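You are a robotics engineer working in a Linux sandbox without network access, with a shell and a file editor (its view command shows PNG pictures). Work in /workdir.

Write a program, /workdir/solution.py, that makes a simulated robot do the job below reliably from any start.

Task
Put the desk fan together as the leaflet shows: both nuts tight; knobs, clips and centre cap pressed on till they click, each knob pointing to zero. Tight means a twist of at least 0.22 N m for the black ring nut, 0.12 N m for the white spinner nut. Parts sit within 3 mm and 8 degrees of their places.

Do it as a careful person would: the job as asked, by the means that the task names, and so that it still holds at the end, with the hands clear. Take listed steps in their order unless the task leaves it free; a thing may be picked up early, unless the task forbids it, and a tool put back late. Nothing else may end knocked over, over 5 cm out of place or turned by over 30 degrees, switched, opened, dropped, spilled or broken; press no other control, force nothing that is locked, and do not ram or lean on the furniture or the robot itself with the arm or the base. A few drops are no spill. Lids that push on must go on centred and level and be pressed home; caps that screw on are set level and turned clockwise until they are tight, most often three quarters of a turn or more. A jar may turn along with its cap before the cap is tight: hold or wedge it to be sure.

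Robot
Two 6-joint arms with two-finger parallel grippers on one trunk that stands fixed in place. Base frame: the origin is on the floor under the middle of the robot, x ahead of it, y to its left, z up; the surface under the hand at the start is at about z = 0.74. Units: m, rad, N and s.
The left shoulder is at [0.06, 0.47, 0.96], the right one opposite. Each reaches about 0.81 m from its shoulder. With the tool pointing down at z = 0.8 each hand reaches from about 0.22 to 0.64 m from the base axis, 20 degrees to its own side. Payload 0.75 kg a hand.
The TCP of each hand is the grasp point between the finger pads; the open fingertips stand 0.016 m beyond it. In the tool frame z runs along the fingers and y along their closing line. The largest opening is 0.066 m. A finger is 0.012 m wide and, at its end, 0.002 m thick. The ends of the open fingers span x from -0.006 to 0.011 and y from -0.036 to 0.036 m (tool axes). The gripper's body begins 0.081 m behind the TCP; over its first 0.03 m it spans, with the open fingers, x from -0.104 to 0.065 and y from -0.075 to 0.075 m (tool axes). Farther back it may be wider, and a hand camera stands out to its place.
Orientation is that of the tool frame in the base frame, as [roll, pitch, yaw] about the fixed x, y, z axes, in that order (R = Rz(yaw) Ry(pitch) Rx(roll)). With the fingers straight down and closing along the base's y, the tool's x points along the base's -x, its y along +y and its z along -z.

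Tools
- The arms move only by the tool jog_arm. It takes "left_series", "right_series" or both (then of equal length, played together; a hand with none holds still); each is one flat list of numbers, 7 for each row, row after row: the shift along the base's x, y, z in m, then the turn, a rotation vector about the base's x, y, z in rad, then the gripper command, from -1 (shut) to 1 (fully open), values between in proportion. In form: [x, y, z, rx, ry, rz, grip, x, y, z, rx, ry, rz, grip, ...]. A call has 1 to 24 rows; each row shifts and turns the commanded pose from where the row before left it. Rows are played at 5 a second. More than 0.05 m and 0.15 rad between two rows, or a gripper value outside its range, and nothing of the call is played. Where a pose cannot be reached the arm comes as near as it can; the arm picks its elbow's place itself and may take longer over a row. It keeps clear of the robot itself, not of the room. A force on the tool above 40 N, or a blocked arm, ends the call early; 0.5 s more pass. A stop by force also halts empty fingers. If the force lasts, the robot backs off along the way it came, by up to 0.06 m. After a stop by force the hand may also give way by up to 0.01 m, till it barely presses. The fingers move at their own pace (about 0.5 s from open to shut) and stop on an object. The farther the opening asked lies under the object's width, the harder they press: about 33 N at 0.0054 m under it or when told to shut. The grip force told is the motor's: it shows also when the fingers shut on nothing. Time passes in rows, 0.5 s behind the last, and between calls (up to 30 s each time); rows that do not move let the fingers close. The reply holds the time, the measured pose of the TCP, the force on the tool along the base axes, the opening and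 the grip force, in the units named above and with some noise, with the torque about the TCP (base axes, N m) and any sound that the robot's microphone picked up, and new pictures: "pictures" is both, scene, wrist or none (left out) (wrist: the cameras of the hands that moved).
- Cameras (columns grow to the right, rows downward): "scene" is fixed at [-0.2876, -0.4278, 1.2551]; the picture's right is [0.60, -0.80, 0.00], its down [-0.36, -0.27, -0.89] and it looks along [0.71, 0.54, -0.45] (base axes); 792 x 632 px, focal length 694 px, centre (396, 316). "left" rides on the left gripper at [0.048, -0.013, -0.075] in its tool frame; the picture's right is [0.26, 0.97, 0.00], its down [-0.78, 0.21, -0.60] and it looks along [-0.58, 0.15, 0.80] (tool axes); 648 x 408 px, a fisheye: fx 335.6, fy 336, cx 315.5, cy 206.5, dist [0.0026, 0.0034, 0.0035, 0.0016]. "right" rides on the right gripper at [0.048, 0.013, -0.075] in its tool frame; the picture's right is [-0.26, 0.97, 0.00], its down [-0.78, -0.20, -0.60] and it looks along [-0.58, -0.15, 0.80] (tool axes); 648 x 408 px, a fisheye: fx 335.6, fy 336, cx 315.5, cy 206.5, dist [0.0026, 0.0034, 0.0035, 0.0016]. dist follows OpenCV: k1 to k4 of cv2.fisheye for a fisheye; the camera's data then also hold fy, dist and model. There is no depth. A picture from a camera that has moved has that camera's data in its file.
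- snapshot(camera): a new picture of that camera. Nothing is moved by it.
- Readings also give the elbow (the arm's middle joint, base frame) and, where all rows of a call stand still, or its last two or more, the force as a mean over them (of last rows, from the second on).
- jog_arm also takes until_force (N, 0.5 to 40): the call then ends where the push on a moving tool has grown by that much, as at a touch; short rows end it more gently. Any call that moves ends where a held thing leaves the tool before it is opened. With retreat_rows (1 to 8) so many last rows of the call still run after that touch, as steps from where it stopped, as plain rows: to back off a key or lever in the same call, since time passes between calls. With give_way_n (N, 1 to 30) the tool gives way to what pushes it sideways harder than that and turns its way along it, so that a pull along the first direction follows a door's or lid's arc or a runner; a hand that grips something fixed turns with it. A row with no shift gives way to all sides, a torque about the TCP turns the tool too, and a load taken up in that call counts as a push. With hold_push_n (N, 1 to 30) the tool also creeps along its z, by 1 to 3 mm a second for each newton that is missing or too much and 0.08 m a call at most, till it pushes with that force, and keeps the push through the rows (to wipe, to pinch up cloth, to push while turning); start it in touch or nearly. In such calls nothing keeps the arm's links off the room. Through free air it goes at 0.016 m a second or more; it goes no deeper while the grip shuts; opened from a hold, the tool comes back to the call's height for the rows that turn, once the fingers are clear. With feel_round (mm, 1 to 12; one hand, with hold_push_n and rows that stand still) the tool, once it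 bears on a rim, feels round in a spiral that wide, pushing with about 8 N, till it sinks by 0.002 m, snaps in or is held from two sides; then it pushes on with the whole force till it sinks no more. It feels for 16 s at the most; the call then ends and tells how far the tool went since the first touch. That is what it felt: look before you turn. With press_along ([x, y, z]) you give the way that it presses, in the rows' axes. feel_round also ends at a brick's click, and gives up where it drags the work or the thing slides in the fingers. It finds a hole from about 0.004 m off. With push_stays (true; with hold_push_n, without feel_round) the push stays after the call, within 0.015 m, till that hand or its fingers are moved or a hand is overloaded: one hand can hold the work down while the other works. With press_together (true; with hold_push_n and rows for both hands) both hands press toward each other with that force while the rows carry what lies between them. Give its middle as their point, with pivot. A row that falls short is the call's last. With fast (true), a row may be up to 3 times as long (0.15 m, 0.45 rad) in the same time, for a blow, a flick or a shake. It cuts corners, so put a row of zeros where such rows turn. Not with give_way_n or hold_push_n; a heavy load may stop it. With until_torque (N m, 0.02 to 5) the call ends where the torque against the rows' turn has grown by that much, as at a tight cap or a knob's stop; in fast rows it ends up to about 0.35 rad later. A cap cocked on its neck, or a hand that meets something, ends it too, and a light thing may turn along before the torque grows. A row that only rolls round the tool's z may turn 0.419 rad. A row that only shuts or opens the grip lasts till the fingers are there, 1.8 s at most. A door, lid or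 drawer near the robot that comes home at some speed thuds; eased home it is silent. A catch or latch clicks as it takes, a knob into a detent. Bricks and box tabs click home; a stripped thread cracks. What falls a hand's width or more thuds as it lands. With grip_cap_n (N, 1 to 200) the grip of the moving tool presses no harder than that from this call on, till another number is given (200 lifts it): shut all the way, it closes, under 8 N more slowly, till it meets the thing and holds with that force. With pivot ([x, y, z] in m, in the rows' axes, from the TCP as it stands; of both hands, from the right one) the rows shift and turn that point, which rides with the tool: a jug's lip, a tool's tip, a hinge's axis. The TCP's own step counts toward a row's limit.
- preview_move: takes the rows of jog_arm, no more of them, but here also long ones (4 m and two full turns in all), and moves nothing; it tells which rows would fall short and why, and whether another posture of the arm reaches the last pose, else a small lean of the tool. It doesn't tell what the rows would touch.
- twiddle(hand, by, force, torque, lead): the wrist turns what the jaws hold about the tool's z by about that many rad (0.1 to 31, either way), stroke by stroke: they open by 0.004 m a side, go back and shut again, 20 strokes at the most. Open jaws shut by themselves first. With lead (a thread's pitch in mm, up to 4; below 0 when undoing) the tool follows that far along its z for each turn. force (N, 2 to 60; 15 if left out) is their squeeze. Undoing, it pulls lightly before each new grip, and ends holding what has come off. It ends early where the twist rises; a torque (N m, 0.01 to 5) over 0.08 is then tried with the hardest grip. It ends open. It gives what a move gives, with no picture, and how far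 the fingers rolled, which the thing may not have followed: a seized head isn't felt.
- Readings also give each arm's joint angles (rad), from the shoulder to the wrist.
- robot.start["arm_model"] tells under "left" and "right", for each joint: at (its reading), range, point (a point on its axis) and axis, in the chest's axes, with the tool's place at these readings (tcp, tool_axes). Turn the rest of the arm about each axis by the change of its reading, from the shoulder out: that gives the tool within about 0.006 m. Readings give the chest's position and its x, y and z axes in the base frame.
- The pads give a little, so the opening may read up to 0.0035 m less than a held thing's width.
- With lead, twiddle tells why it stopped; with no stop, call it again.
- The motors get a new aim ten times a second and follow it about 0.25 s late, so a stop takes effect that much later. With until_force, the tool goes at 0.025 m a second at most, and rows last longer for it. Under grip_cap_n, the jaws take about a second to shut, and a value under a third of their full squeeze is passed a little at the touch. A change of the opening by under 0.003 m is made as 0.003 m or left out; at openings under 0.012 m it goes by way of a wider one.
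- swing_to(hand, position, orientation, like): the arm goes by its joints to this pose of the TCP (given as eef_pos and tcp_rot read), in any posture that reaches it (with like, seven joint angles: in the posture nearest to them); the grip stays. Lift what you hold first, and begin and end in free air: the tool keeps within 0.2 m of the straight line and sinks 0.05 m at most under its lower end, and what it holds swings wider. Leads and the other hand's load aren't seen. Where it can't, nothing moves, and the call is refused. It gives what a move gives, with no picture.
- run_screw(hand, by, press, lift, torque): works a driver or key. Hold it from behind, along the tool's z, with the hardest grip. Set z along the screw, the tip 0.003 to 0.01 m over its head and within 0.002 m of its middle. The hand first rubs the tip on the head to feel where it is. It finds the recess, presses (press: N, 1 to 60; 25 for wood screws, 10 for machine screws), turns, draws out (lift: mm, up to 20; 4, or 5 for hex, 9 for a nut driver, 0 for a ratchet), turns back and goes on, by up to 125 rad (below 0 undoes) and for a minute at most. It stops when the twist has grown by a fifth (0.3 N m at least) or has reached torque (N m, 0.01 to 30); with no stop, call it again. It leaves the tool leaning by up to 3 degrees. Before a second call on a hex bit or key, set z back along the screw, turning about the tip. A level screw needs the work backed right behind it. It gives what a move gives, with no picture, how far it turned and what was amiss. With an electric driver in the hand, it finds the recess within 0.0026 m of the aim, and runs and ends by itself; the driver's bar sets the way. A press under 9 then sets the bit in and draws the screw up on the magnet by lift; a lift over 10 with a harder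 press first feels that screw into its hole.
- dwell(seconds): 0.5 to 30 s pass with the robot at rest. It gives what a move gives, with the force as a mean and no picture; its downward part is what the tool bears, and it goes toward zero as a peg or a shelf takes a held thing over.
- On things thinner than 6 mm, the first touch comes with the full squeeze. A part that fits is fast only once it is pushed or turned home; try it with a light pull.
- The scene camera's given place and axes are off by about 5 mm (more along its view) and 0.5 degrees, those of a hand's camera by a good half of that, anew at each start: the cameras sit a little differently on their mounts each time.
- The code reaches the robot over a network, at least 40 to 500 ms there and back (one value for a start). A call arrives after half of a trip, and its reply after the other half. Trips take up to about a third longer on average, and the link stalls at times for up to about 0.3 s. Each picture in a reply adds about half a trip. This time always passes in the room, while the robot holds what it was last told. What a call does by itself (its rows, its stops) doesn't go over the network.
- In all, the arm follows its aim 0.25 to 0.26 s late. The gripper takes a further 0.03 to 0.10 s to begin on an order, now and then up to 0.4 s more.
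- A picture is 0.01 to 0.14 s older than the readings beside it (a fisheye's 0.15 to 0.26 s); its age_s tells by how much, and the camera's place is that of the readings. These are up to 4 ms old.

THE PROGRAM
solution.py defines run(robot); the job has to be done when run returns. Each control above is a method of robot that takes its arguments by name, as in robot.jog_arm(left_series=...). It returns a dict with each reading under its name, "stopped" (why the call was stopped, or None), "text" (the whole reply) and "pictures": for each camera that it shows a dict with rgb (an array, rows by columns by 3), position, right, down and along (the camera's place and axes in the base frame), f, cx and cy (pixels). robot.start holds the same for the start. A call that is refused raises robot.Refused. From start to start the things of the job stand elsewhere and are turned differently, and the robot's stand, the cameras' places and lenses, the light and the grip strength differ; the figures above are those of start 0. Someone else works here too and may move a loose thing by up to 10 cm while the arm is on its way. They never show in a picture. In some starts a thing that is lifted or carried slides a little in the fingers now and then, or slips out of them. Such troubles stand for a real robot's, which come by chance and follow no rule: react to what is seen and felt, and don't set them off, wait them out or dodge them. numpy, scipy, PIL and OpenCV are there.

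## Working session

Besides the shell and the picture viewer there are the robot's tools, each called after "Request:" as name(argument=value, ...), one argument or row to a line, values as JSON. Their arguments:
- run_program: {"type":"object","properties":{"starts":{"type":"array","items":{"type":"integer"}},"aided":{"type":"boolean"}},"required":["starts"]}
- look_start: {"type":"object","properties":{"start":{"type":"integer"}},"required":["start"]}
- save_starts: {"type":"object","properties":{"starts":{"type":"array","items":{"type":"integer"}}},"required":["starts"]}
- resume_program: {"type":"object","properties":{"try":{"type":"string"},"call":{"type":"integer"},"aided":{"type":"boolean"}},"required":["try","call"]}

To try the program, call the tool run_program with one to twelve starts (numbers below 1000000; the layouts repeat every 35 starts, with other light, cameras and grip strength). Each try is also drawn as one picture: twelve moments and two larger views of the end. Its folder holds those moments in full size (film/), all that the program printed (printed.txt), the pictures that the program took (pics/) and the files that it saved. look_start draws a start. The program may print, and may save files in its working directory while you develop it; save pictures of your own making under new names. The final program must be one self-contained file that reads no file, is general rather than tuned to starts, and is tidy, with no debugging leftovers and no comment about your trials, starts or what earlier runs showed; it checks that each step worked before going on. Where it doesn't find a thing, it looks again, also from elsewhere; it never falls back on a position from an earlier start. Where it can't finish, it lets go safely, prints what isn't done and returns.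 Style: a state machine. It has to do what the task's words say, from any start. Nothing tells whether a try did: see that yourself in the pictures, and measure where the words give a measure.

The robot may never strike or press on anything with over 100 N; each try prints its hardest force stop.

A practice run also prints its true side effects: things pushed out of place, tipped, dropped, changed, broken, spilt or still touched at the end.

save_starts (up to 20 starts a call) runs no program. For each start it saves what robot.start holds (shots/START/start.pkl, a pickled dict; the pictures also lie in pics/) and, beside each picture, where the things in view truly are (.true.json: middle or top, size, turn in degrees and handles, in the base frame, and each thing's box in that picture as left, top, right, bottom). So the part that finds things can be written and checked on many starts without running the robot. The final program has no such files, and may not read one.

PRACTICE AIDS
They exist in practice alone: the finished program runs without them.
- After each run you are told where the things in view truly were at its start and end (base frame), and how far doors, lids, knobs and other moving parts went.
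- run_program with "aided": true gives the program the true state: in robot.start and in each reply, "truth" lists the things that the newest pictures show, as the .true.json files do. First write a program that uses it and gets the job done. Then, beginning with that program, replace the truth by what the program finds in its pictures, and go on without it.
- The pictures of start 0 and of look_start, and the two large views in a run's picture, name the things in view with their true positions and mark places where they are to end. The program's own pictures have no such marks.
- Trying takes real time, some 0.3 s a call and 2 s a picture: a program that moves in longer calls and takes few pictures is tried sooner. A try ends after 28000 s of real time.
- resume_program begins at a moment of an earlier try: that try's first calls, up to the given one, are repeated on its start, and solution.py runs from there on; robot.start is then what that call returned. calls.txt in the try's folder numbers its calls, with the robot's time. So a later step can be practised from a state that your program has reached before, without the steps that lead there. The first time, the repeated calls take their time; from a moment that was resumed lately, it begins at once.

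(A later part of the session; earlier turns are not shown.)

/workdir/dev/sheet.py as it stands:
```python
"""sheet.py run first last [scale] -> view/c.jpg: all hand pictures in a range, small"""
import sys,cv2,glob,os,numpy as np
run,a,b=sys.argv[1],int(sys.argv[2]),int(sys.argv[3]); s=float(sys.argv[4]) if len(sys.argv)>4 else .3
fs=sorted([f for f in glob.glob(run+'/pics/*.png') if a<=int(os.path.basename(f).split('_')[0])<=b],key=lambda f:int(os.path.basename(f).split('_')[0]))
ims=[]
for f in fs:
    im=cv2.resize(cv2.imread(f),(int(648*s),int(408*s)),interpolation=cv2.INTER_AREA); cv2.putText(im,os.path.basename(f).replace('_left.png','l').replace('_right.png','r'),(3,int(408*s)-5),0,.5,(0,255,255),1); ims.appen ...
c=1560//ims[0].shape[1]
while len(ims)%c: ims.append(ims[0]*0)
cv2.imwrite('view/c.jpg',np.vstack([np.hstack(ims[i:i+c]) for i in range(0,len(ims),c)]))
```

Request:
run_program(
  starts=[226,227,228,229,230,231,232,233,234,235,236,237],
)

```text
start 226: the program ran to its end; ended at 1805 s after 795 calls; force stops 0; side effects: none; picture: runs/066_start226/film.png
truly, at the start (base frame, m): desk fan stand middle [0.383, 0.113, 0.82], turned -83.0 degrees; small white guard middle [0.567, 0.243, 0.772], turned 100.0 degrees; hub spacer middle [0.438, 0.352, 0.752], turned 19.0 degrees; small orange propeller middle [0.316, 0.28, 0.758], turned -99.0 degrees; small teal guard middle [0.552, -0.215, 0.77], turned -104.0 degrees; black speed knob middle [0.296, -0.194, 0.756], turned 180.0 degrees; red timer knob middle [0.507, -0.079, 0.756], turned 103.0 degrees; black ring nut middle [0.638, 0.43, 0.751], turned -84.0 degrees; white spinner nut middle [0.308, 0.429, 0.755], turned -144.0 degrees; rim clip middle [0.43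, -0.24, 0.754], turned 139.0 degrees; rim clip middle [0.587, 0.08, 0.754], turned -156.0 degrees; rim clip middle [0.425, -0.124, 0.754], turned -3.0 degrees; rim clip middle [0.394, -0.207, 0.754], turned -175.0 degrees; centre cap middle [0.271, -0.245, 0.753], turned 24.0 degrees; grey work board middle [0.452, 0.05, 0.744], turned -90.0 degrees
truly, at the end (base frame, m): desk fan stand middle [0.333, 0.006, 0.82], turned -82.0 degrees; small white guard middle [0.355, 0.008, 0.86], turned 98.0 degrees; small orange propeller middle [0.353, 0.003, 0.872], turned -105.0 degrees; small teal guard middle [0.355, 0.009, 0.894], turned -82.0 degrees; black speed knob middle [0.285, 0.031, 0.777], turned -83.0 degrees; red timer knob middle [0.294, -0.032, 0.777], turned -82.0 degrees; black ring nut middle [0.355, 0.009, 0.846], turned -96.0 degrees; white spinner nut middle [0.355, 0.009, 0.89], turned -62.0 degrees; rim clip middle [0.304, -0.058, 0.883], turned 157.0 degrees; rim clip middle [0.288, 0.06, 0.883], turned -142.0 degrees; rim clip middle [0.406, 0.075, 0.883], turned -115.0 degrees; rim clip middle [0.421, -0.043, 0.883], turned -89.0 degrees; centre cap middle [0.355, 0.009, 0.912], turned 19.0 degrees; purple plug middle [0.543, 0.541, 0.746], turned 90.0 degrees; red plug middle [0.543, 0.583, 0.746], turned 90.0 degrees; white plug middle [0.543, 0.625, 0.746], turned 90.0 degrees
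Setback in step 'lift': stopped in row 5 (left hand): the held thing left the tool; the commanded pose is now the measured one
Setback in step 'insert': the clip does not go on
The fan is put together.

start 227: the program ran to its end; ended at 2618 s after 1065 calls; force stops 0; side effects: none; picture: runs/066_start227/film.png
truly, at the start (base frame, m): desk fan stand middle [0.509, -0.019, 0.82], turned -137.0 degrees; small white guard middle [0.532, 0.205, 0.772], turned -90.0 degrees; hub spacer middle [0.62, 0.101, 0.752], turned 65.0 degrees; small orange propeller middle [0.318, 0.194, 0.758], turned -155.0 degrees; small teal guard middle [0.532, -0.205, 0.77], turned -90.0 degrees; black speed knob middle [0.268, 0.303, 0.753], turned 13.0 degrees; red timer knob middle [0.367, -0.019, 0.756], turned 60.0 degrees; black ring nut middle [0.34, 0.35, 0.753], turned 175.0 degrees; white spinner nut middle [0.399, 0.403, 0.747], turned -178.0 degrees; rim clip middle [0.389, -0.089, 0.754], turned -50.0 degrees; rim clip middle [0.555, -0.31, 0.754], turned 70.0 degrees; rim clip middle [0.288, -0.123, 0.754], turned -13.0 degrees; rim clip middle [0.452, -0.302, 0.754], turned -96.0 degrees; centre cap middle [0.526, -0.393, 0.754], turned 34.0 degrees; grey work board middle [0.452, 0.0, 0.744], turned -90.0 degrees
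truly, at the end (base frame, m): desk fan stand middle [0.355, 0.003, 0.82], turned -99.0 degrees; small white guard middle [0.377, -0.001, 0.86], turned -98.0 degrees; hub spacer middle [0.377, -0.001, 0.857], turned 23.0 degrees; small orange propeller middle [0.372, -0.002, 0.872], turned -164.0 degrees; small teal guard middle [0.376, -0.001, 0.894], turned -98.0 degrees; black speed knob middle [0.317, 0.041, 0.777], turned -97.0 degrees; red timer knob middle [0.307, -0.022, 0.777], turned -102.0 degrees; black ring nut middle [0.377, 0.0, 0.846], turned -82.0 degrees; white spinner nut middle [0.377, 0.0, 0.89], turned -20.0 degrees; rim clip middle [0.327, 0.067, 0.883], turned -58.0 degrees; rim clip middle [0.309, -0.051, 0.883], turned 102.0 degrees; rim clip middle [0.444, 0.05, 0.883], turned -158.0 degrees; rim clip middle [0.427, -0.068, 0.883], turned 8.0 degrees; centre cap middle [0.376, -0.001, 0.912], turned -30.0 degrees; purple plug middle [0.543, 0.491, 0.746], turned 90.0 degrees; red plug middle [0.543, 0.533, 0.746], turned 90.0 degrees
Setback in step 'inspect': the spinner nut is not in its place
Setback in step 'insert': the clip does not go on
Setback in step 'lift': the clip does not show between the fingers
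Setback in step 'lift': the clip does not show between the fingers
The fan is put together.

start 228: the program ran to its end; ended at 1952 s after 792 calls; force stops 0; side effects: none; picture: runs/066_start228/film.png
truly, at the start (base frame, m): desk fan stand middle [0.559, -0.059, 0.82], turned 34.0 degrees; small white guard middle [0.527, 0.152, 0.772], turned -90.0 degrees; hub spacer middle [0.301, 0.313, 0.752], turned -94.0 degrees; small orange propeller middle [0.343, 0.162, 0.758], turned -15.0 degrees; small teal guard middle [0.527, -0.258, 0.77], turned -90.0 degrees; black speed knob middle [0.303, -0.211, 0.756], turned 136.0 degrees; red timer knob middle [0.289, -0.012, 0.756], turned -32.0 degrees; black ring nut middle [0.573, 0.265, 0.753], turned 2.0 degrees; white spinner nut middle [0.544, 0.331, 0.755], turned 61.0 degrees; rim clip middle [0.322, -0.114, 0.754], turned -98.0 degrees; rim clip middle [0.413, -0.252, 0.754], turned 75.0 degrees; rim clip middle [0.346, -0.177, 0.754], turned 84.0 degrees; rim clip middle [0.317, -0.395, 0.754], turned -91.0 degrees; centre cap middle [0.383, -0.36, 0.755], turned 107.0 degrees; grey work board middle [0.447, -0.053, 0.744], turned -90.0 degrees
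truly, at the end (base frame, m): desk fan stand middle [0.33, 0.001, 0.82], turned -86.0 degrees; small white guard middle [0.352, 0.003, 0.86], turned -87.0 degrees; small orange propeller middle [0.348, 0.006, 0.872], turned 141.0 degrees; small teal guard middle [0.352, 0.002, 0.894], turned -87.0 degrees; black speed knob middle [0.284, 0.03, 0.777], turned -89.0 degrees; red timer knob middle [0.289, -0.034, 0.777], turned -87.0 degrees; black ring nut middle [0.352, 0.002, 0.846], turned 94.0 degrees; white spinner nut middle [0.352, 0.002, 0.89], turned 166.0 degrees; rim clip middle [0.29, 0.059, 0.883], turned -169.0 degrees; rim clip middle [0.296, -0.06, 0.883], turned 72.0 degrees; rim clip middle [0.414, -0.054, 0.883], turned -161.0 degrees; rim clip middle [0.409, 0.065, 0.883], turned 23.0 degrees; centre cap middle [0.352, 0.002, 0.912], turned 141.0 degrees; purple plug middle [0.543, 0.441, 0.746], turned 90.0 degrees; red plug middle [0.543, 0.483, 0.746], turned 90.0 degrees; white plug middle [0.543, 0.525, 0.746], turned 90.0 degrees
Setback in step 'insert': the clip does not go on
Setback in step 'lift': the clip does not show between the fingers
The fan is put together.

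start 229: the program ran to its end; ended at 2456 s after 917 calls; force stops 0; side effects: none; picture: runs/066_start229/film.png
truly, at the start (base frame, m): desk fan stand middle [0.496, -0.048, 0.82], turned 5.0 degrees; small white guard middle [0.525, 0.162, 0.772], turned -88.0 degrees; small orange propeller middle [0.356, 0.005, 0.758], turned -89.0 degrees; small teal guard middle [0.537, -0.248, 0.77], turned -88.0 degrees; black speed knob middle [0.266, 0.108, 0.754], turned -128.0 degrees; red timer knob middle [0.407, -0.386, 0.756], turned -178.0 degrees; black ring nut middle [0.619, 0.347, 0.751], turned -78.0 degrees; white spinner nut middle [0.442, 0.34, 0.755], turned 58.0 degrees; rim clip middle [0.315, -0.13, 0.754], turned -143.0 degrees; rim clip middle [0.384, -0.096, 0.754], turned 9.0 degrees; rim clip middle [0.36, -0.187, 0.754], turned 131.0 degrees; rim clip middle [0.294, -0.312, 0.754], turned -132.0 degrees; centre cap middle [0.301, -0.202, 0.755], turned 142.0 degrees; grey work board middle [0.451, -0.045, 0.744], turned -88.0 degrees
truly, at the end (base frame, m): desk fan stand middle [0.329, -0.004, 0.82], turned -88.0 degrees; small white guard middle [0.351, -0.003, 0.86], turned -88.0 degrees; hub spacer middle [0.351, -0.003, 0.857], turned -92.0 degrees; small orange propeller middle [0.356, -0.006, 0.872], turned -29.0 degrees; small teal guard middle [0.351, -0.003, 0.894], turned -88.0 degrees; black speed knob middle [0.284, 0.027, 0.777], turned -90.0 degrees; red timer knob middle [0.286, -0.037, 0.777], turned -87.0 degrees; black ring nut middle [0.351, -0.003, 0.846], turned -73.0 degrees; white spinner nut middle [0.351, -0.003, 0.89], turned 159.0 degrees; rim clip middle [0.408, 0.059, 0.883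], turned 152.0 degrees; rim clip middle [0.29, 0.055, 0.883], turned -62.0 degrees; rim clip middle [0.293, -0.064, 0.883], turned 163.0 degrees; rim clip middle [0.412, -0.06, 0.883], turned -29.0 degrees; centre cap middle [0.351, -0.003, 0.912], turned -16.0 degrees; purple plug middle [0.543, 0.441, 0.746], turned 90.0 degrees; red plug middle [0.543, 0.483, 0.746], turned 90.0 degrees
Setback in step 'approach': the propeller is not where it was
Setback in step 'put_down': stopped in row 11 (left hand): the held thing left the tool; the commanded pose is now the measured one
The fan is put together.

start 230: the program ran to its end; ended at 2325 s after 814 calls; force stops 0; side effects: none; picture: runs/066_start230/film.png
truly, at the start (base frame, m): desk fan stand middle [0.551, -0.045, 0.82], turned -63.0 degrees; small white guard middle [0.523, 0.164, 0.772], turned -162.0 degrees; hub spacer middle [0.264, 0.066, 0.744], turned 94.0 degrees; small orange propeller middle [0.384, 0.355, 0.758], turned 102.0 degrees; small teal guard middle [0.541, -0.233, 0.77], turned -91.0 degrees; black speed knob middle [0.297, -0.118, 0.756], turned -45.0 degrees; red timer knob middle [0.431, -0.334, 0.756], turned 75.0 degrees; black ring nut middle [0.373, 0.203, 0.753], turned 126.0 degrees; white spinner nut middle [0.516, 0.294, 0.755], turned -127.0 degrees; rim clip middle [0.541, -0.338, 0.754], turned 62.0 degrees; rim clip middle [0.438, -0.068, 0.754], turned -97.0 degrees; rim clip middle [0.297, -0.206, 0.754], turned -156.0 degrees; rim clip middle [0.324, -0.373, 0.754], turned -97.0 degrees; centre cap middle [0.39, -0.089, 0.755], turned -17.0 degrees; grey work board middle [0.466, -0.026, 0.744], turned -91.0 degrees
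truly, at the end (base frame, m): desk fan stand middle [0.348, 0.01, 0.82], turned -84.0 degrees; small white guard middle [0.37, 0.012, 0.86], turned -175.0 degrees; small orange propeller middle [0.375, 0.013, 0.872], turned 13.0 degrees; small teal guard middle [0.369, 0.012, 0.894], turned -85.0 degrees; black speed knob middle [0.3, 0.037, 0.777], turned -85.0 degrees; red timer knob middle [0.307, -0.027, 0.777], turned -85.0 degrees; white spinner nut middle [0.37, 0.012, 0.89], turned -20.0 degrees; rim clip middle [0.316, -0.053, 0.883], turned 80.0 degrees; rim clip middle [0.423, 0.077, 0.883], turned -51.0 degrees; rim clip middle [0.434, -0.042, 0.883], turned -131.0 degrees; rim clip middle [0.305, 0.065, 0.883], turned 107.0 degrees; centre cap middle [0.369, 0.012, 0.912], turned -54.0 degrees; purple plug middle [0.543, 0.441, 0.746], turned 90.0 degrees; red plug middle [0.543, 0.483, 0.746], turned 90.0 degrees; white plug middle [0.543, 0.525, 0.746], turned 90.0 degrees
Setback in step 'approach': the speed knob is not where it was
Setback in step 'insert': the clip does not go on
The fan is put together.

start 231: the program ran to its end; ended at 2129 s after 896 calls; force stops 0; side effects: none; picture: runs/066_start231/film.png
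truly, at the start (base frame, m): desk fan stand middle [0.491, -0.052, 0.82], turned -91.0 degrees; small white guard middle [0.62, 0.327, 0.772], turned 72.0 degrees; hub spacer middle [0.453, 0.101, 0.752], turned -53.0 degrees; small orange propeller middle [0.369, 0.164, 0.758], turned -91.0 degrees; small teal guard middle [0.558, -0.231, 0.77], turned 74.0 degrees; black speed knob middle [0.435, -0.151, 0.756], turned 106.0 degrees; red timer knob middle [0.354, -0.074, 0.756], turned 26.0 degrees; black ring nut middle [0.329, 0.349, 0.751], turned 64.0 degrees; white spinner nut middle [0.264, 0.199, 0.747], turned -39.0 degrees; rim clip middle [0.351, -0.032, 0.754], turned 48.0 degrees; rim clip middle [0.348, -0.18, 0.754], turned 86.0 degrees; rim clip middle [0.599, -0.058, 0.754], turned 4.0 degrees; rim clip middle [0.381, -0.133, 0.754], turned 40.0 degrees; centre cap middle [0.303, -0.329, 0.755], turned 72.0 degrees; grey work board middle [0.458, -0.052, 0.744], turned -91.0 degrees; purple plug middle [0.543, 0.441, 0.746], turned 90.0 degrees
truly, at the end (base frame, m): desk fan stand middle [0.341, 0.024, 0.82], turned -93.0 degrees; small white guard middle [0.363, 0.023, 0.86], turned -1.0 degrees; small orange propeller middle [0.359, 0.027, 0.872], turned 138.0 degrees; small teal guard middle [0.363, 0.023, 0.894], turned 89.0 degrees; black speed knob middle [0.299, 0.059, 0.777], turned -91.0 degrees; red timer knob middle [0.295, -0.005, 0.777], turned -94.0 degrees; black ring nut middle [0.363, 0.023, 0.846], turned -105.0 degrees; white spinner nut middle [0.363, 0.023, 0.89], turned 61.0 degrees; rim clip middle [0.423, 0.082, 0.883], turned -31.0 degrees; rim clip middle [0.303, -0.035, 0.883], turned 61.0 degrees; rim clip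 middle [0.304, 0.084, 0.883], turned 26.0 degrees; rim clip middle [0.421, -0.037, 0.883], turned 56.0 degrees; centre cap middle [0.363, 0.023, 0.912], turned 11.0 degrees; purple plug middle [0.543, 0.441, 0.746], turned 90.0 degrees; red plug middle [0.543, 0.483, 0.746], turned 90.0 degrees; white plug middle [0.543, 0.525, 0.746], turned 90.0 degrees
Setback in step 'approach': the spacer is not where it was
Setback in step 'lift': the clip does not show between the fingers
Setback in step 'insert': the clip does not go on
The fan is put together.

start 232: the program ran to its end; ended at 2122 s after 968 calls; force stops 0; side effects: none; picture: runs/066_start232/film.png
truly, at the start (base frame, m): desk fan stand middle [0.563, 0.062, 0.82], turned 115.0 degrees; small white guard middle [0.532, 0.255, 0.772], turned -90.0 degrees; hub spacer middle [0.61, 0.388, 0.752], turned 89.0 degrees; small orange propeller middle [0.36, 0.264, 0.758], turned -90.0 degrees; small teal guard middle [0.56, -0.152, 0.77], turned 79.0 degrees; black speed knob middle [0.349, 0.446, 0.754], turned 168.0 degrees; red timer knob middle [0.268, -0.16, 0.753], turned -84.0 degrees; black ring nut middle [0.593, 0.444, 0.752], turned -122.0 degrees; white spinner nut middle [0.3, 0.387, 0.755], turned 103.0 degrees; rim clip middle [0.379, -0.018, 0.754], turned -12.0 degrees; rim clip middle [0.319, 0.032, 0.754], turned 121.0 degrees; rim clip middle [0.356, 0.094, 0.754], turned -38.0 degrees; rim clip middle [0.296, -0.302, 0.754], turned -149.0 degrees; centre cap middle [0.352, -0.307, 0.755], turned -22.0 degrees; grey work board middle [0.452, 0.05, 0.744], turned -90.0 degrees
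truly, at the end (base frame, m): desk fan stand middle [0.336, 0.006, 0.82], turned -89.0 degrees; small white guard middle [0.358, 0.006, 0.86], turned -87.0 degrees; small orange propeller middle [0.353, 0.003, 0.872], turned -144.0 degrees; small teal guard middle [0.359, 0.006, 0.894], turned 93.0 degrees; black speed knob middle [0.291, 0.037, 0.777], turned -91.0 degrees; red timer knob middle [0.293, -0.027, 0.777], turned -87.0 degrees; black ring nut middle [0.358, 0.006, 0.846], turned 8.0 degrees; white spinner nut middle [0.358, 0.006, 0.89], turned -169.0 degrees; rim clip middle [0.414, 0.069, 0.883], turned -73.0 degrees; rim clip middle [0.295, 0.063, 0.883], turned -137.0 degrees; rim clip middle [0.302, -0.056, 0.883], turned -149.0 degrees; centre cap middle [0.359, 0.006, 0.912], turned -30.0 degrees; purple plug middle [0.543, 0.541, 0.746], turned 90.0 degrees; red plug middle [0.543, 0.583, 0.746], turned 90.0 degrees
Setback in step 'insert': the clip does not go on
The fan is put together.

start 233: the program ran to its end; ended at 1930 s after 801 calls; force stops 0; side effects: none; picture: runs/066_start233/film.png
truly, at the start (base frame, m): desk fan stand middle [0.533, 0.043, 0.82], turned -106.0 degrees; small white guard middle [0.56, 0.238, 0.772], turned 95.0 degrees; hub spacer middle [0.369, 0.111, 0.752], turned 152.0 degrees; small orange propeller middle [0.344, 0.398, 0.758], turned -172.0 degrees; small teal guard middle [0.524, -0.148, 0.77], turned -90.0 degrees; black speed knob middle [0.364, -0.117, 0.756], turned -84.0 degrees; red timer knob middle [0.276, 0.262, 0.756], turned 32.0 degrees; black ring nut middle [0.56, 0.392, 0.753], turned -74.0 degrees; white spinner nut middle [0.485, 0.445, 0.755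], turned -46.0 degrees; rim clip middle [0.418, -0.263, 0.754], turned 25.0 degrees; rim clip middle [0.471, -0.349, 0.746], turned -10.0 degrees; rim clip middle [0.532, -0.255, 0.754], turned 101.0 degrees; rim clip middle [0.422, -0.09, 0.754], turned 33.0 degrees; centre cap middle [0.305, -0.255, 0.755], turned 157.0 degrees; grey work board middle [0.443, 0.057, 0.744], turned -90.0 degrees; purple plug middle [0.543, 0.541, 0.746], turned 90.0 degrees
truly, at the end (base frame, m): desk fan stand middle [0.323, 0.016, 0.82], turned -95.0 degrees; small white guard middle [0.344, 0.014, 0.86], turned 85.0 degrees; small orange propeller middle [0.341, 0.017, 0.872], turned 144.0 degrees; small teal guard middle [0.345, 0.015, 0.894], turned -95.0 degrees; black speed knob middle [0.282, 0.051, 0.777], turned -96.0 degrees; red timer knob middle [0.276, -0.013, 0.777], turned -96.0 degrees; black ring nut middle [0.345, 0.014, 0.846], turned 9.0 degrees; white spinner nut middle [0.345, 0.014, 0.89], turned 34.0 degrees; rim clip middle [0.28, -0.04, 0.883], turned 40.0 degrees; rim clip middle [0.29, 0.078, 0.883], turned -85.0 degrees; rim clip middle [0.399, -0.05, 0.883], turned -154.0 degrees; rim clip middle [0.408, 0.068, 0.883], turned -54.0 degrees; centre cap middle [0.345, 0.015, 0.912], turned -168.0 degrees; purple plug middle [0.543, 0.541, 0.746], turned 90.0 degrees; red plug middle [0.543, 0.583, 0.746], turned 90.0 degrees; white plug middle [0.543, 0.625, 0.746], turned 90.0 degrees
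Setback in step 'approach': the spacer is not where it was
Setback in step 'insert': the clip does not go on
The fan is put together.

start 234: the program ran to its end; ended at 2003 s after 810 calls; force stops 0; side effects: none; picture: runs/066_start234/film.png
truly, at the start (base frame, m): desk fan stand middle [0.477, 0.057, 0.82], turned -90.0 degrees; small white guard middle [0.554, 0.228, 0.772], turned 176.0 degrees; hub spacer middle [0.297, 0.185, 0.752], turned -97.0 degrees; small orange propeller middle [0.341, 0.354, 0.758], turned 61.0 degrees; small teal guard middle [0.478, -0.245, 0.77], turned -6.0 degrees; black speed knob middle [0.59, -0.01, 0.756], turned -152.0 degrees; red timer knob middle [0.332, -0.313, 0.756], turned -63.0 degrees; black ring nut middle [0.563, 0.363, 0.753], turned -2.0 degrees; white spinner nut middle [0.472, 0.456, 0.752], turned 17.0 degrees; rim clip middle [0.298, -0.093, 0.754], turned 169.0 degrees; rim clip middle [0.333, 0.179, 0.754], turned -149.0 degrees; rim clip middle [0.342, -0.105, 0.754], turned -62.0 degrees; rim clip middle [0.298, -0.162, 0.754], turned -155.0 degrees; centre cap middle [0.329, -0.252, 0.755], turned 24.0 degrees; grey work board middle [0.444, 0.057, 0.744], turned -90.0 degrees
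truly, at the end (base frame, m): desk fan stand middle [0.334, 0.002, 0.82], turned -85.0 degrees; small white guard middle [0.356, 0.003, 0.86], turned -173.0 degrees; small orange propeller middle [0.357, -0.002, 0.872], turned -75.0 degrees; small teal guard middle [0.356, 0.004, 0.894], turned 7.0 degrees; black speed knob middle [0.287, 0.03, 0.777], turned -86.0 degrees; red timer knob middle [0.293, -0.034, 0.777], turned -88.0 degrees; black ring nut middle [0.356, 0.003, 0.846], turned 98.0 degrees; white spinner nut middle [0.356, 0.003, 0.89], turned 134.0 degrees; rim clip middle [0.408, 0.069, 0.883], turned 101.0 degrees; rim clip middle [0.29, 0.055, 0.883], turned 170.0 degrees; rim clip middle [0.422, -0.049, 0.883], turned -37.0 degrees; rim clip middle [0.304, -0.063, 0.883], turned -100.0 degrees; centre cap middle [0.356, 0.004, 0.912], turned 11.0 degrees; purple plug middle [0.543, 0.541, 0.746], turned 90.0 degrees; red plug middle [0.543, 0.583, 0.746], turned 90.0 degrees; white plug middle [0.543, 0.625, 0.746], turned 90.0 degrees
Setback in step 'survey': the stand is not in sight
Setback in step 'offer': the fan does not show where it should stand
The fan is put together.

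start 235: the program ran to its end; ended at 1580 s after 372 calls; force stops 0; side effects: none; picture: runs/066_start235/film.png
truly, at the start (base frame, m): desk fan stand middle [0.561, 0.038, 0.82], turned 166.0 degrees; small white guard middle [0.555, 0.23, 0.772], turned 76.0 degrees; hub spacer middle [0.62, 0.379, 0.752], turned 127.0 degrees; small orange propeller middle [0.364, 0.261, 0.758], turned -90.0 degrees; small teal guard middle [0.567, -0.207, 0.77], turned -92.0 degrees; black speed knob middle [0.524, 0.434, 0.756], turned 23.0 degrees; red timer knob middle [0.437, -0.207, 0.756], turned -69.0 degrees; black ring nut middle [0.594, 0.449, 0.751], turned 156.0 degrees; white spinner nut middle [0.344, 0.356, 0.755], turned -14.0 degrees; rim clip middle [0.357, -0.102, 0.754], turned -30.0 degrees; rim clip middle [0.289, -0.254, 0.754], turned -114.0 degrees; rim clip middle [0.268, -0.071, 0.746], turned -89.0 degrees; rim clip middle [0.397, -0.011, 0.754], turned -84.0 degrees; centre cap middle [0.278, -0.128, 0.754], turned -123.0 degrees; grey work board middle [0.457, 0.047, 0.744], turned -90.0 degrees; leaflet middle [0.773, -0.036, 0.873], turned -88.0 degrees
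truly, at the end (base frame, m): desk fan stand middle [0.363, 0.024, 0.82], turned 172.0 degrees; small white guard middle [0.555, 0.23, 0.772], turned 76.0 degrees; hub spacer middle [0.62, 0.379, 0.752], turned 127.0 degrees; small orange propeller middle [0.364, 0.261, 0.758], turned -90.0 degrees; small teal guard middle [0.567, -0.207, 0.77], turned -92.0 degrees; black speed knob middle [0.524, 0.434, 0.756], turned 23.0 degrees; red timer knob middle [0.437, -0.207, 0.756], turned -69.0 degrees; black ring nut middle [0.594, 0.449, 0.751], turned 156.0 degrees; white spinner nut middle [0.344, 0.356, 0.755], turned -14.0 degrees; rim clip middle [0.406, -0.292, 0.754], turned -45.0 degrees; rim clip middle [0.289, -0.254, 0.754], turned -114.0 degrees; rim clip middle [0.312, -0.127, 0.754], turned -78.0 degrees; rim clip middle [0.429, -0.125, 0.754], turned -85.0 degrees; centre cap middle [0.335, -0.174, 0.755], turned -69.0 degrees; purple plug middle [0.543, 0.541, 0.746], turned 90.0 degrees; red plug middle [0.543, 0.583, 0.746], turned 90.0 degrees
Setback in step 'approach': the clip is not where it was
Setback in step 'approach': the clip is not where it was
Setback in step 'approach': the clip is not where it was
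Setback in step 'approach': the clip is not where it was
Setback in step 'approach': the clip is not where it was
Not done: speed knob, timer knob, white guard, ring nut, spacer, propeller, spinner nut, teal guard, clip, clip, clip, clip, centre cap

start 236: the program ran to its end; ended at 2125 s after 871 calls; force stops 0; side effects: none; picture: runs/066_start236/film.png
truly, at the start (base frame, m): desk fan stand middle [0.523, 0.026, 0.82], turned -100.0 degrees; small white guard middle [0.624, 0.284, 0.772], turned 118.0 degrees; hub spacer middle [0.365, 0.345, 0.752], turned -58.0 degrees; small orange propeller middle [0.352, 0.215, 0.758], turned 84.0 degrees; small teal guard middle [0.461, -0.19, 0.77], turned 87.0 degrees; black speed knob middle [0.4, -0.063, 0.756], turned -95.0 degrees; red timer knob middle [0.277, 0.098, 0.753], turned 80.0 degrees; black ring nut middle [0.428, 0.354, 0.752], turned 65.0 degrees; white spinner nut middle [0.46, 0.163, 0.755], turned 179.0 degrees; rim clip middle [0.641, -0.199, 0.746], turned 9.0 degrees; rim clip middle [0.279, -0.321, 0.754], turned -152.0 degrees; rim clip middle [0.307, -0.217, 0.754], turned 171.0 degrees; rim clip middle [0.573, -0.138, 0.754], turned 161.0 degrees; centre cap middle [0.335, -0.387, 0.755], turned -16.0 degrees; grey work board middle [0.455, -0.044, 0.744], turned -93.0 degrees; leaflet middle [0.801, -0.099, 0.873], turned -88.0 degrees
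truly, at the end (base frame, m): desk fan stand middle [0.338, -0.014, 0.82], turned -78.0 degrees; small white guard middle [0.359, -0.009, 0.86], turned 101.0 degrees; hub spacer middle [0.36, -0.009, 0.857], turned 168.0 degrees; small orange propeller middle [0.364, -0.013, 0.872], turned -40.0 degrees; small teal guard middle [0.359, -0.01, 0.894], turned 101.0 degrees; black speed knob middle [0.289, 0.009, 0.777], turned -78.0 degrees; red timer knob middle [0.302, -0.054, 0.777], turned -80.0 degrees; black ring nut middle [0.36, -0.009, 0.846], turned -61.0 degrees; white spinner nut middle [0.36, -0.009, 0.89], turned -83.0 degrees; rim clip middle [0.406, 0.061, 0.883], turned -12.0 degrees; rim clip middle [0.429, -0.056, 0.883], turned -32.0 degrees; rim clip middle [0.313, -0.079, 0.883], turned 160.0 degrees; rim clip middle [0.29, 0.038, 0.883], turned 101.0 degrees; centre cap middle [0.359, -0.01, 0.912], turned -116.0 degrees; white plug middle [0.543, 0.525, 0.746], turned 90.0 degrees
Setback in step 'offer': stopped in row 8 (left hand): the held thing left the tool; the commanded pose is now the measured one
Setback in step 'approach': the teal guard is not where it was
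The fan is put together.

start 237: the program ran to its end; ended at 1876 s after 787 calls; force stops 0; side effects: none; picture: runs/066_start237/film.png
truly, at the start (base frame, m): desk fan stand middle [0.485, -0.15, 0.82], turned -90.0 degrees; small white guard middle [0.532, 0.055, 0.772], turned -90.0 degrees; hub spacer middle [0.641, 0.086, 0.744], turned -73.0 degrees; small orange propeller middle [0.41, 0.235, 0.758], turned -156.0 degrees; small teal guard middle [0.511, -0.408, 0.77], turned -144.0 degrees; black speed knob middle [0.367, -0.098, 0.756], turned 70.0 degrees; red timer knob middle [0.625, -0.158, 0.756], turned 177.0 degrees; black ring nut middle [0.322, 0.067, 0.753], turned 53.0 degrees; white spinner nut middle [0.304, 0.213, 0.755], turned -68.0 degrees; rim clip middle [0.446, -0.063, 0.754], turned 16.0 degrees; rim clip middle [0.287, -0.273, 0.754], turned 172.0 degrees; rim clip middle [0.642, -0.322, 0.746], turned 41.0 degrees; rim clip middle [0.289, -0.463, 0.754], turned 62.0 degrees; centre cap middle [0.332, -0.297, 0.755], turned 7.0 degrees; grey work board middle [0.452, -0.15, 0.744], turned -90.0 degrees
truly, at the end (base frame, m): desk fan stand middle [0.331, 0.0, 0.82], turned -86.0 degrees; small white guard middle [0.352, 0.001, 0.86], turned -87.0 degrees; small orange propeller middle [0.347, 0.004, 0.872], turned 152.0 degrees; small teal guard middle [0.352, 0.0, 0.894], turned -87.0 degrees; black speed knob middle [0.285, 0.029, 0.777], turned -87.0 degrees; red timer knob middle [0.289, -0.035, 0.777], turned -86.0 degrees; white spinner nut middle [0.353, 0.001, 0.89], turned 65.0 degrees; rim clip middle [0.296, -0.062, 0.883], turned -64.0 degrees; rim clip middle [0.415, -0.055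, 0.883], turned -84.0 degrees; rim clip middle [0.289, 0.057, 0.883], turned 162.0 degrees; rim clip middle [0.408, 0.064, 0.883], turned -94.0 degrees; centre cap middle [0.352, 0.0, 0.912], turned -9.0 degrees; white plug middle [0.543, 0.425, 0.746], turned 90.0 degrees; red plug middle [0.543, 0.383, 0.746], turned 90.0 degrees; purple plug middle [0.543, 0.341, 0.746], turned 90.0 degrees; grey work board middle [0.452, -0.149, 0.744], turned -90.0 degrees
Setback in step 'approach': the speed knob is not where it was
The fan is put together.
```

```bash
cd /workdir; ls runs/066_start235/pics | grep png | sed 's/_left.png/l/;s/_right.png/r/' | tr '\n' ' '; python dev/sheet.py runs/066_start235 0 150 .3
```

```text
000l 000r 000_scene.png 004l 005l 006l 008l 009l 011l 014r 015r 016r 018r 019r 021r 022r 024r 025r 029l 030l 032l 033l 037r 038r 050r 058r 059r 061r 076r 083r 084r 086r 087r 090r 091r 094r 097r 101l 102l 103l 104l 106l 107l 109r 111r 112r 113r 114r 116r 117r 119r 120r 122l 124l 125l 126l 129r 130r 132r 133r 136r 137r 139r 143r 146l 147l 148l 150l 151l 152l 154r 155r 156r 158r 159r 160r 161r 163r 164r 166l 167l 168l 169l 172l 174l 176l 179r 181r 183r 185r 187r 190r 191r 194r 197l 198l 199l 201l 202l 203l 205r 206r 207r 208r 209r 210r 212r 213r 214r 216l 218l 219l 220l 222l 225l 226l 229r 231r 233r 234r 237r 238r 240r 243r 246l 247l 248l 250l 251l 252l 254r 255r 256r 257r 258r 259r 260r 262r 263r 265l 266l 267l 268l 271l 273l 274l 277r 279r 281r 282r 285r 286r 288r 291r 294l 295l 296l 297l 298l 299l 302r 303r 304r 305r 306r 307r 308r 309r 310r 313l 314l 315l 316l 318l 320l 322l 325r 327r 329r 333l 335l 348l 354l 357r 358r 362r 369r 370r 371r 383r 390r 393l 394l 423l 
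```

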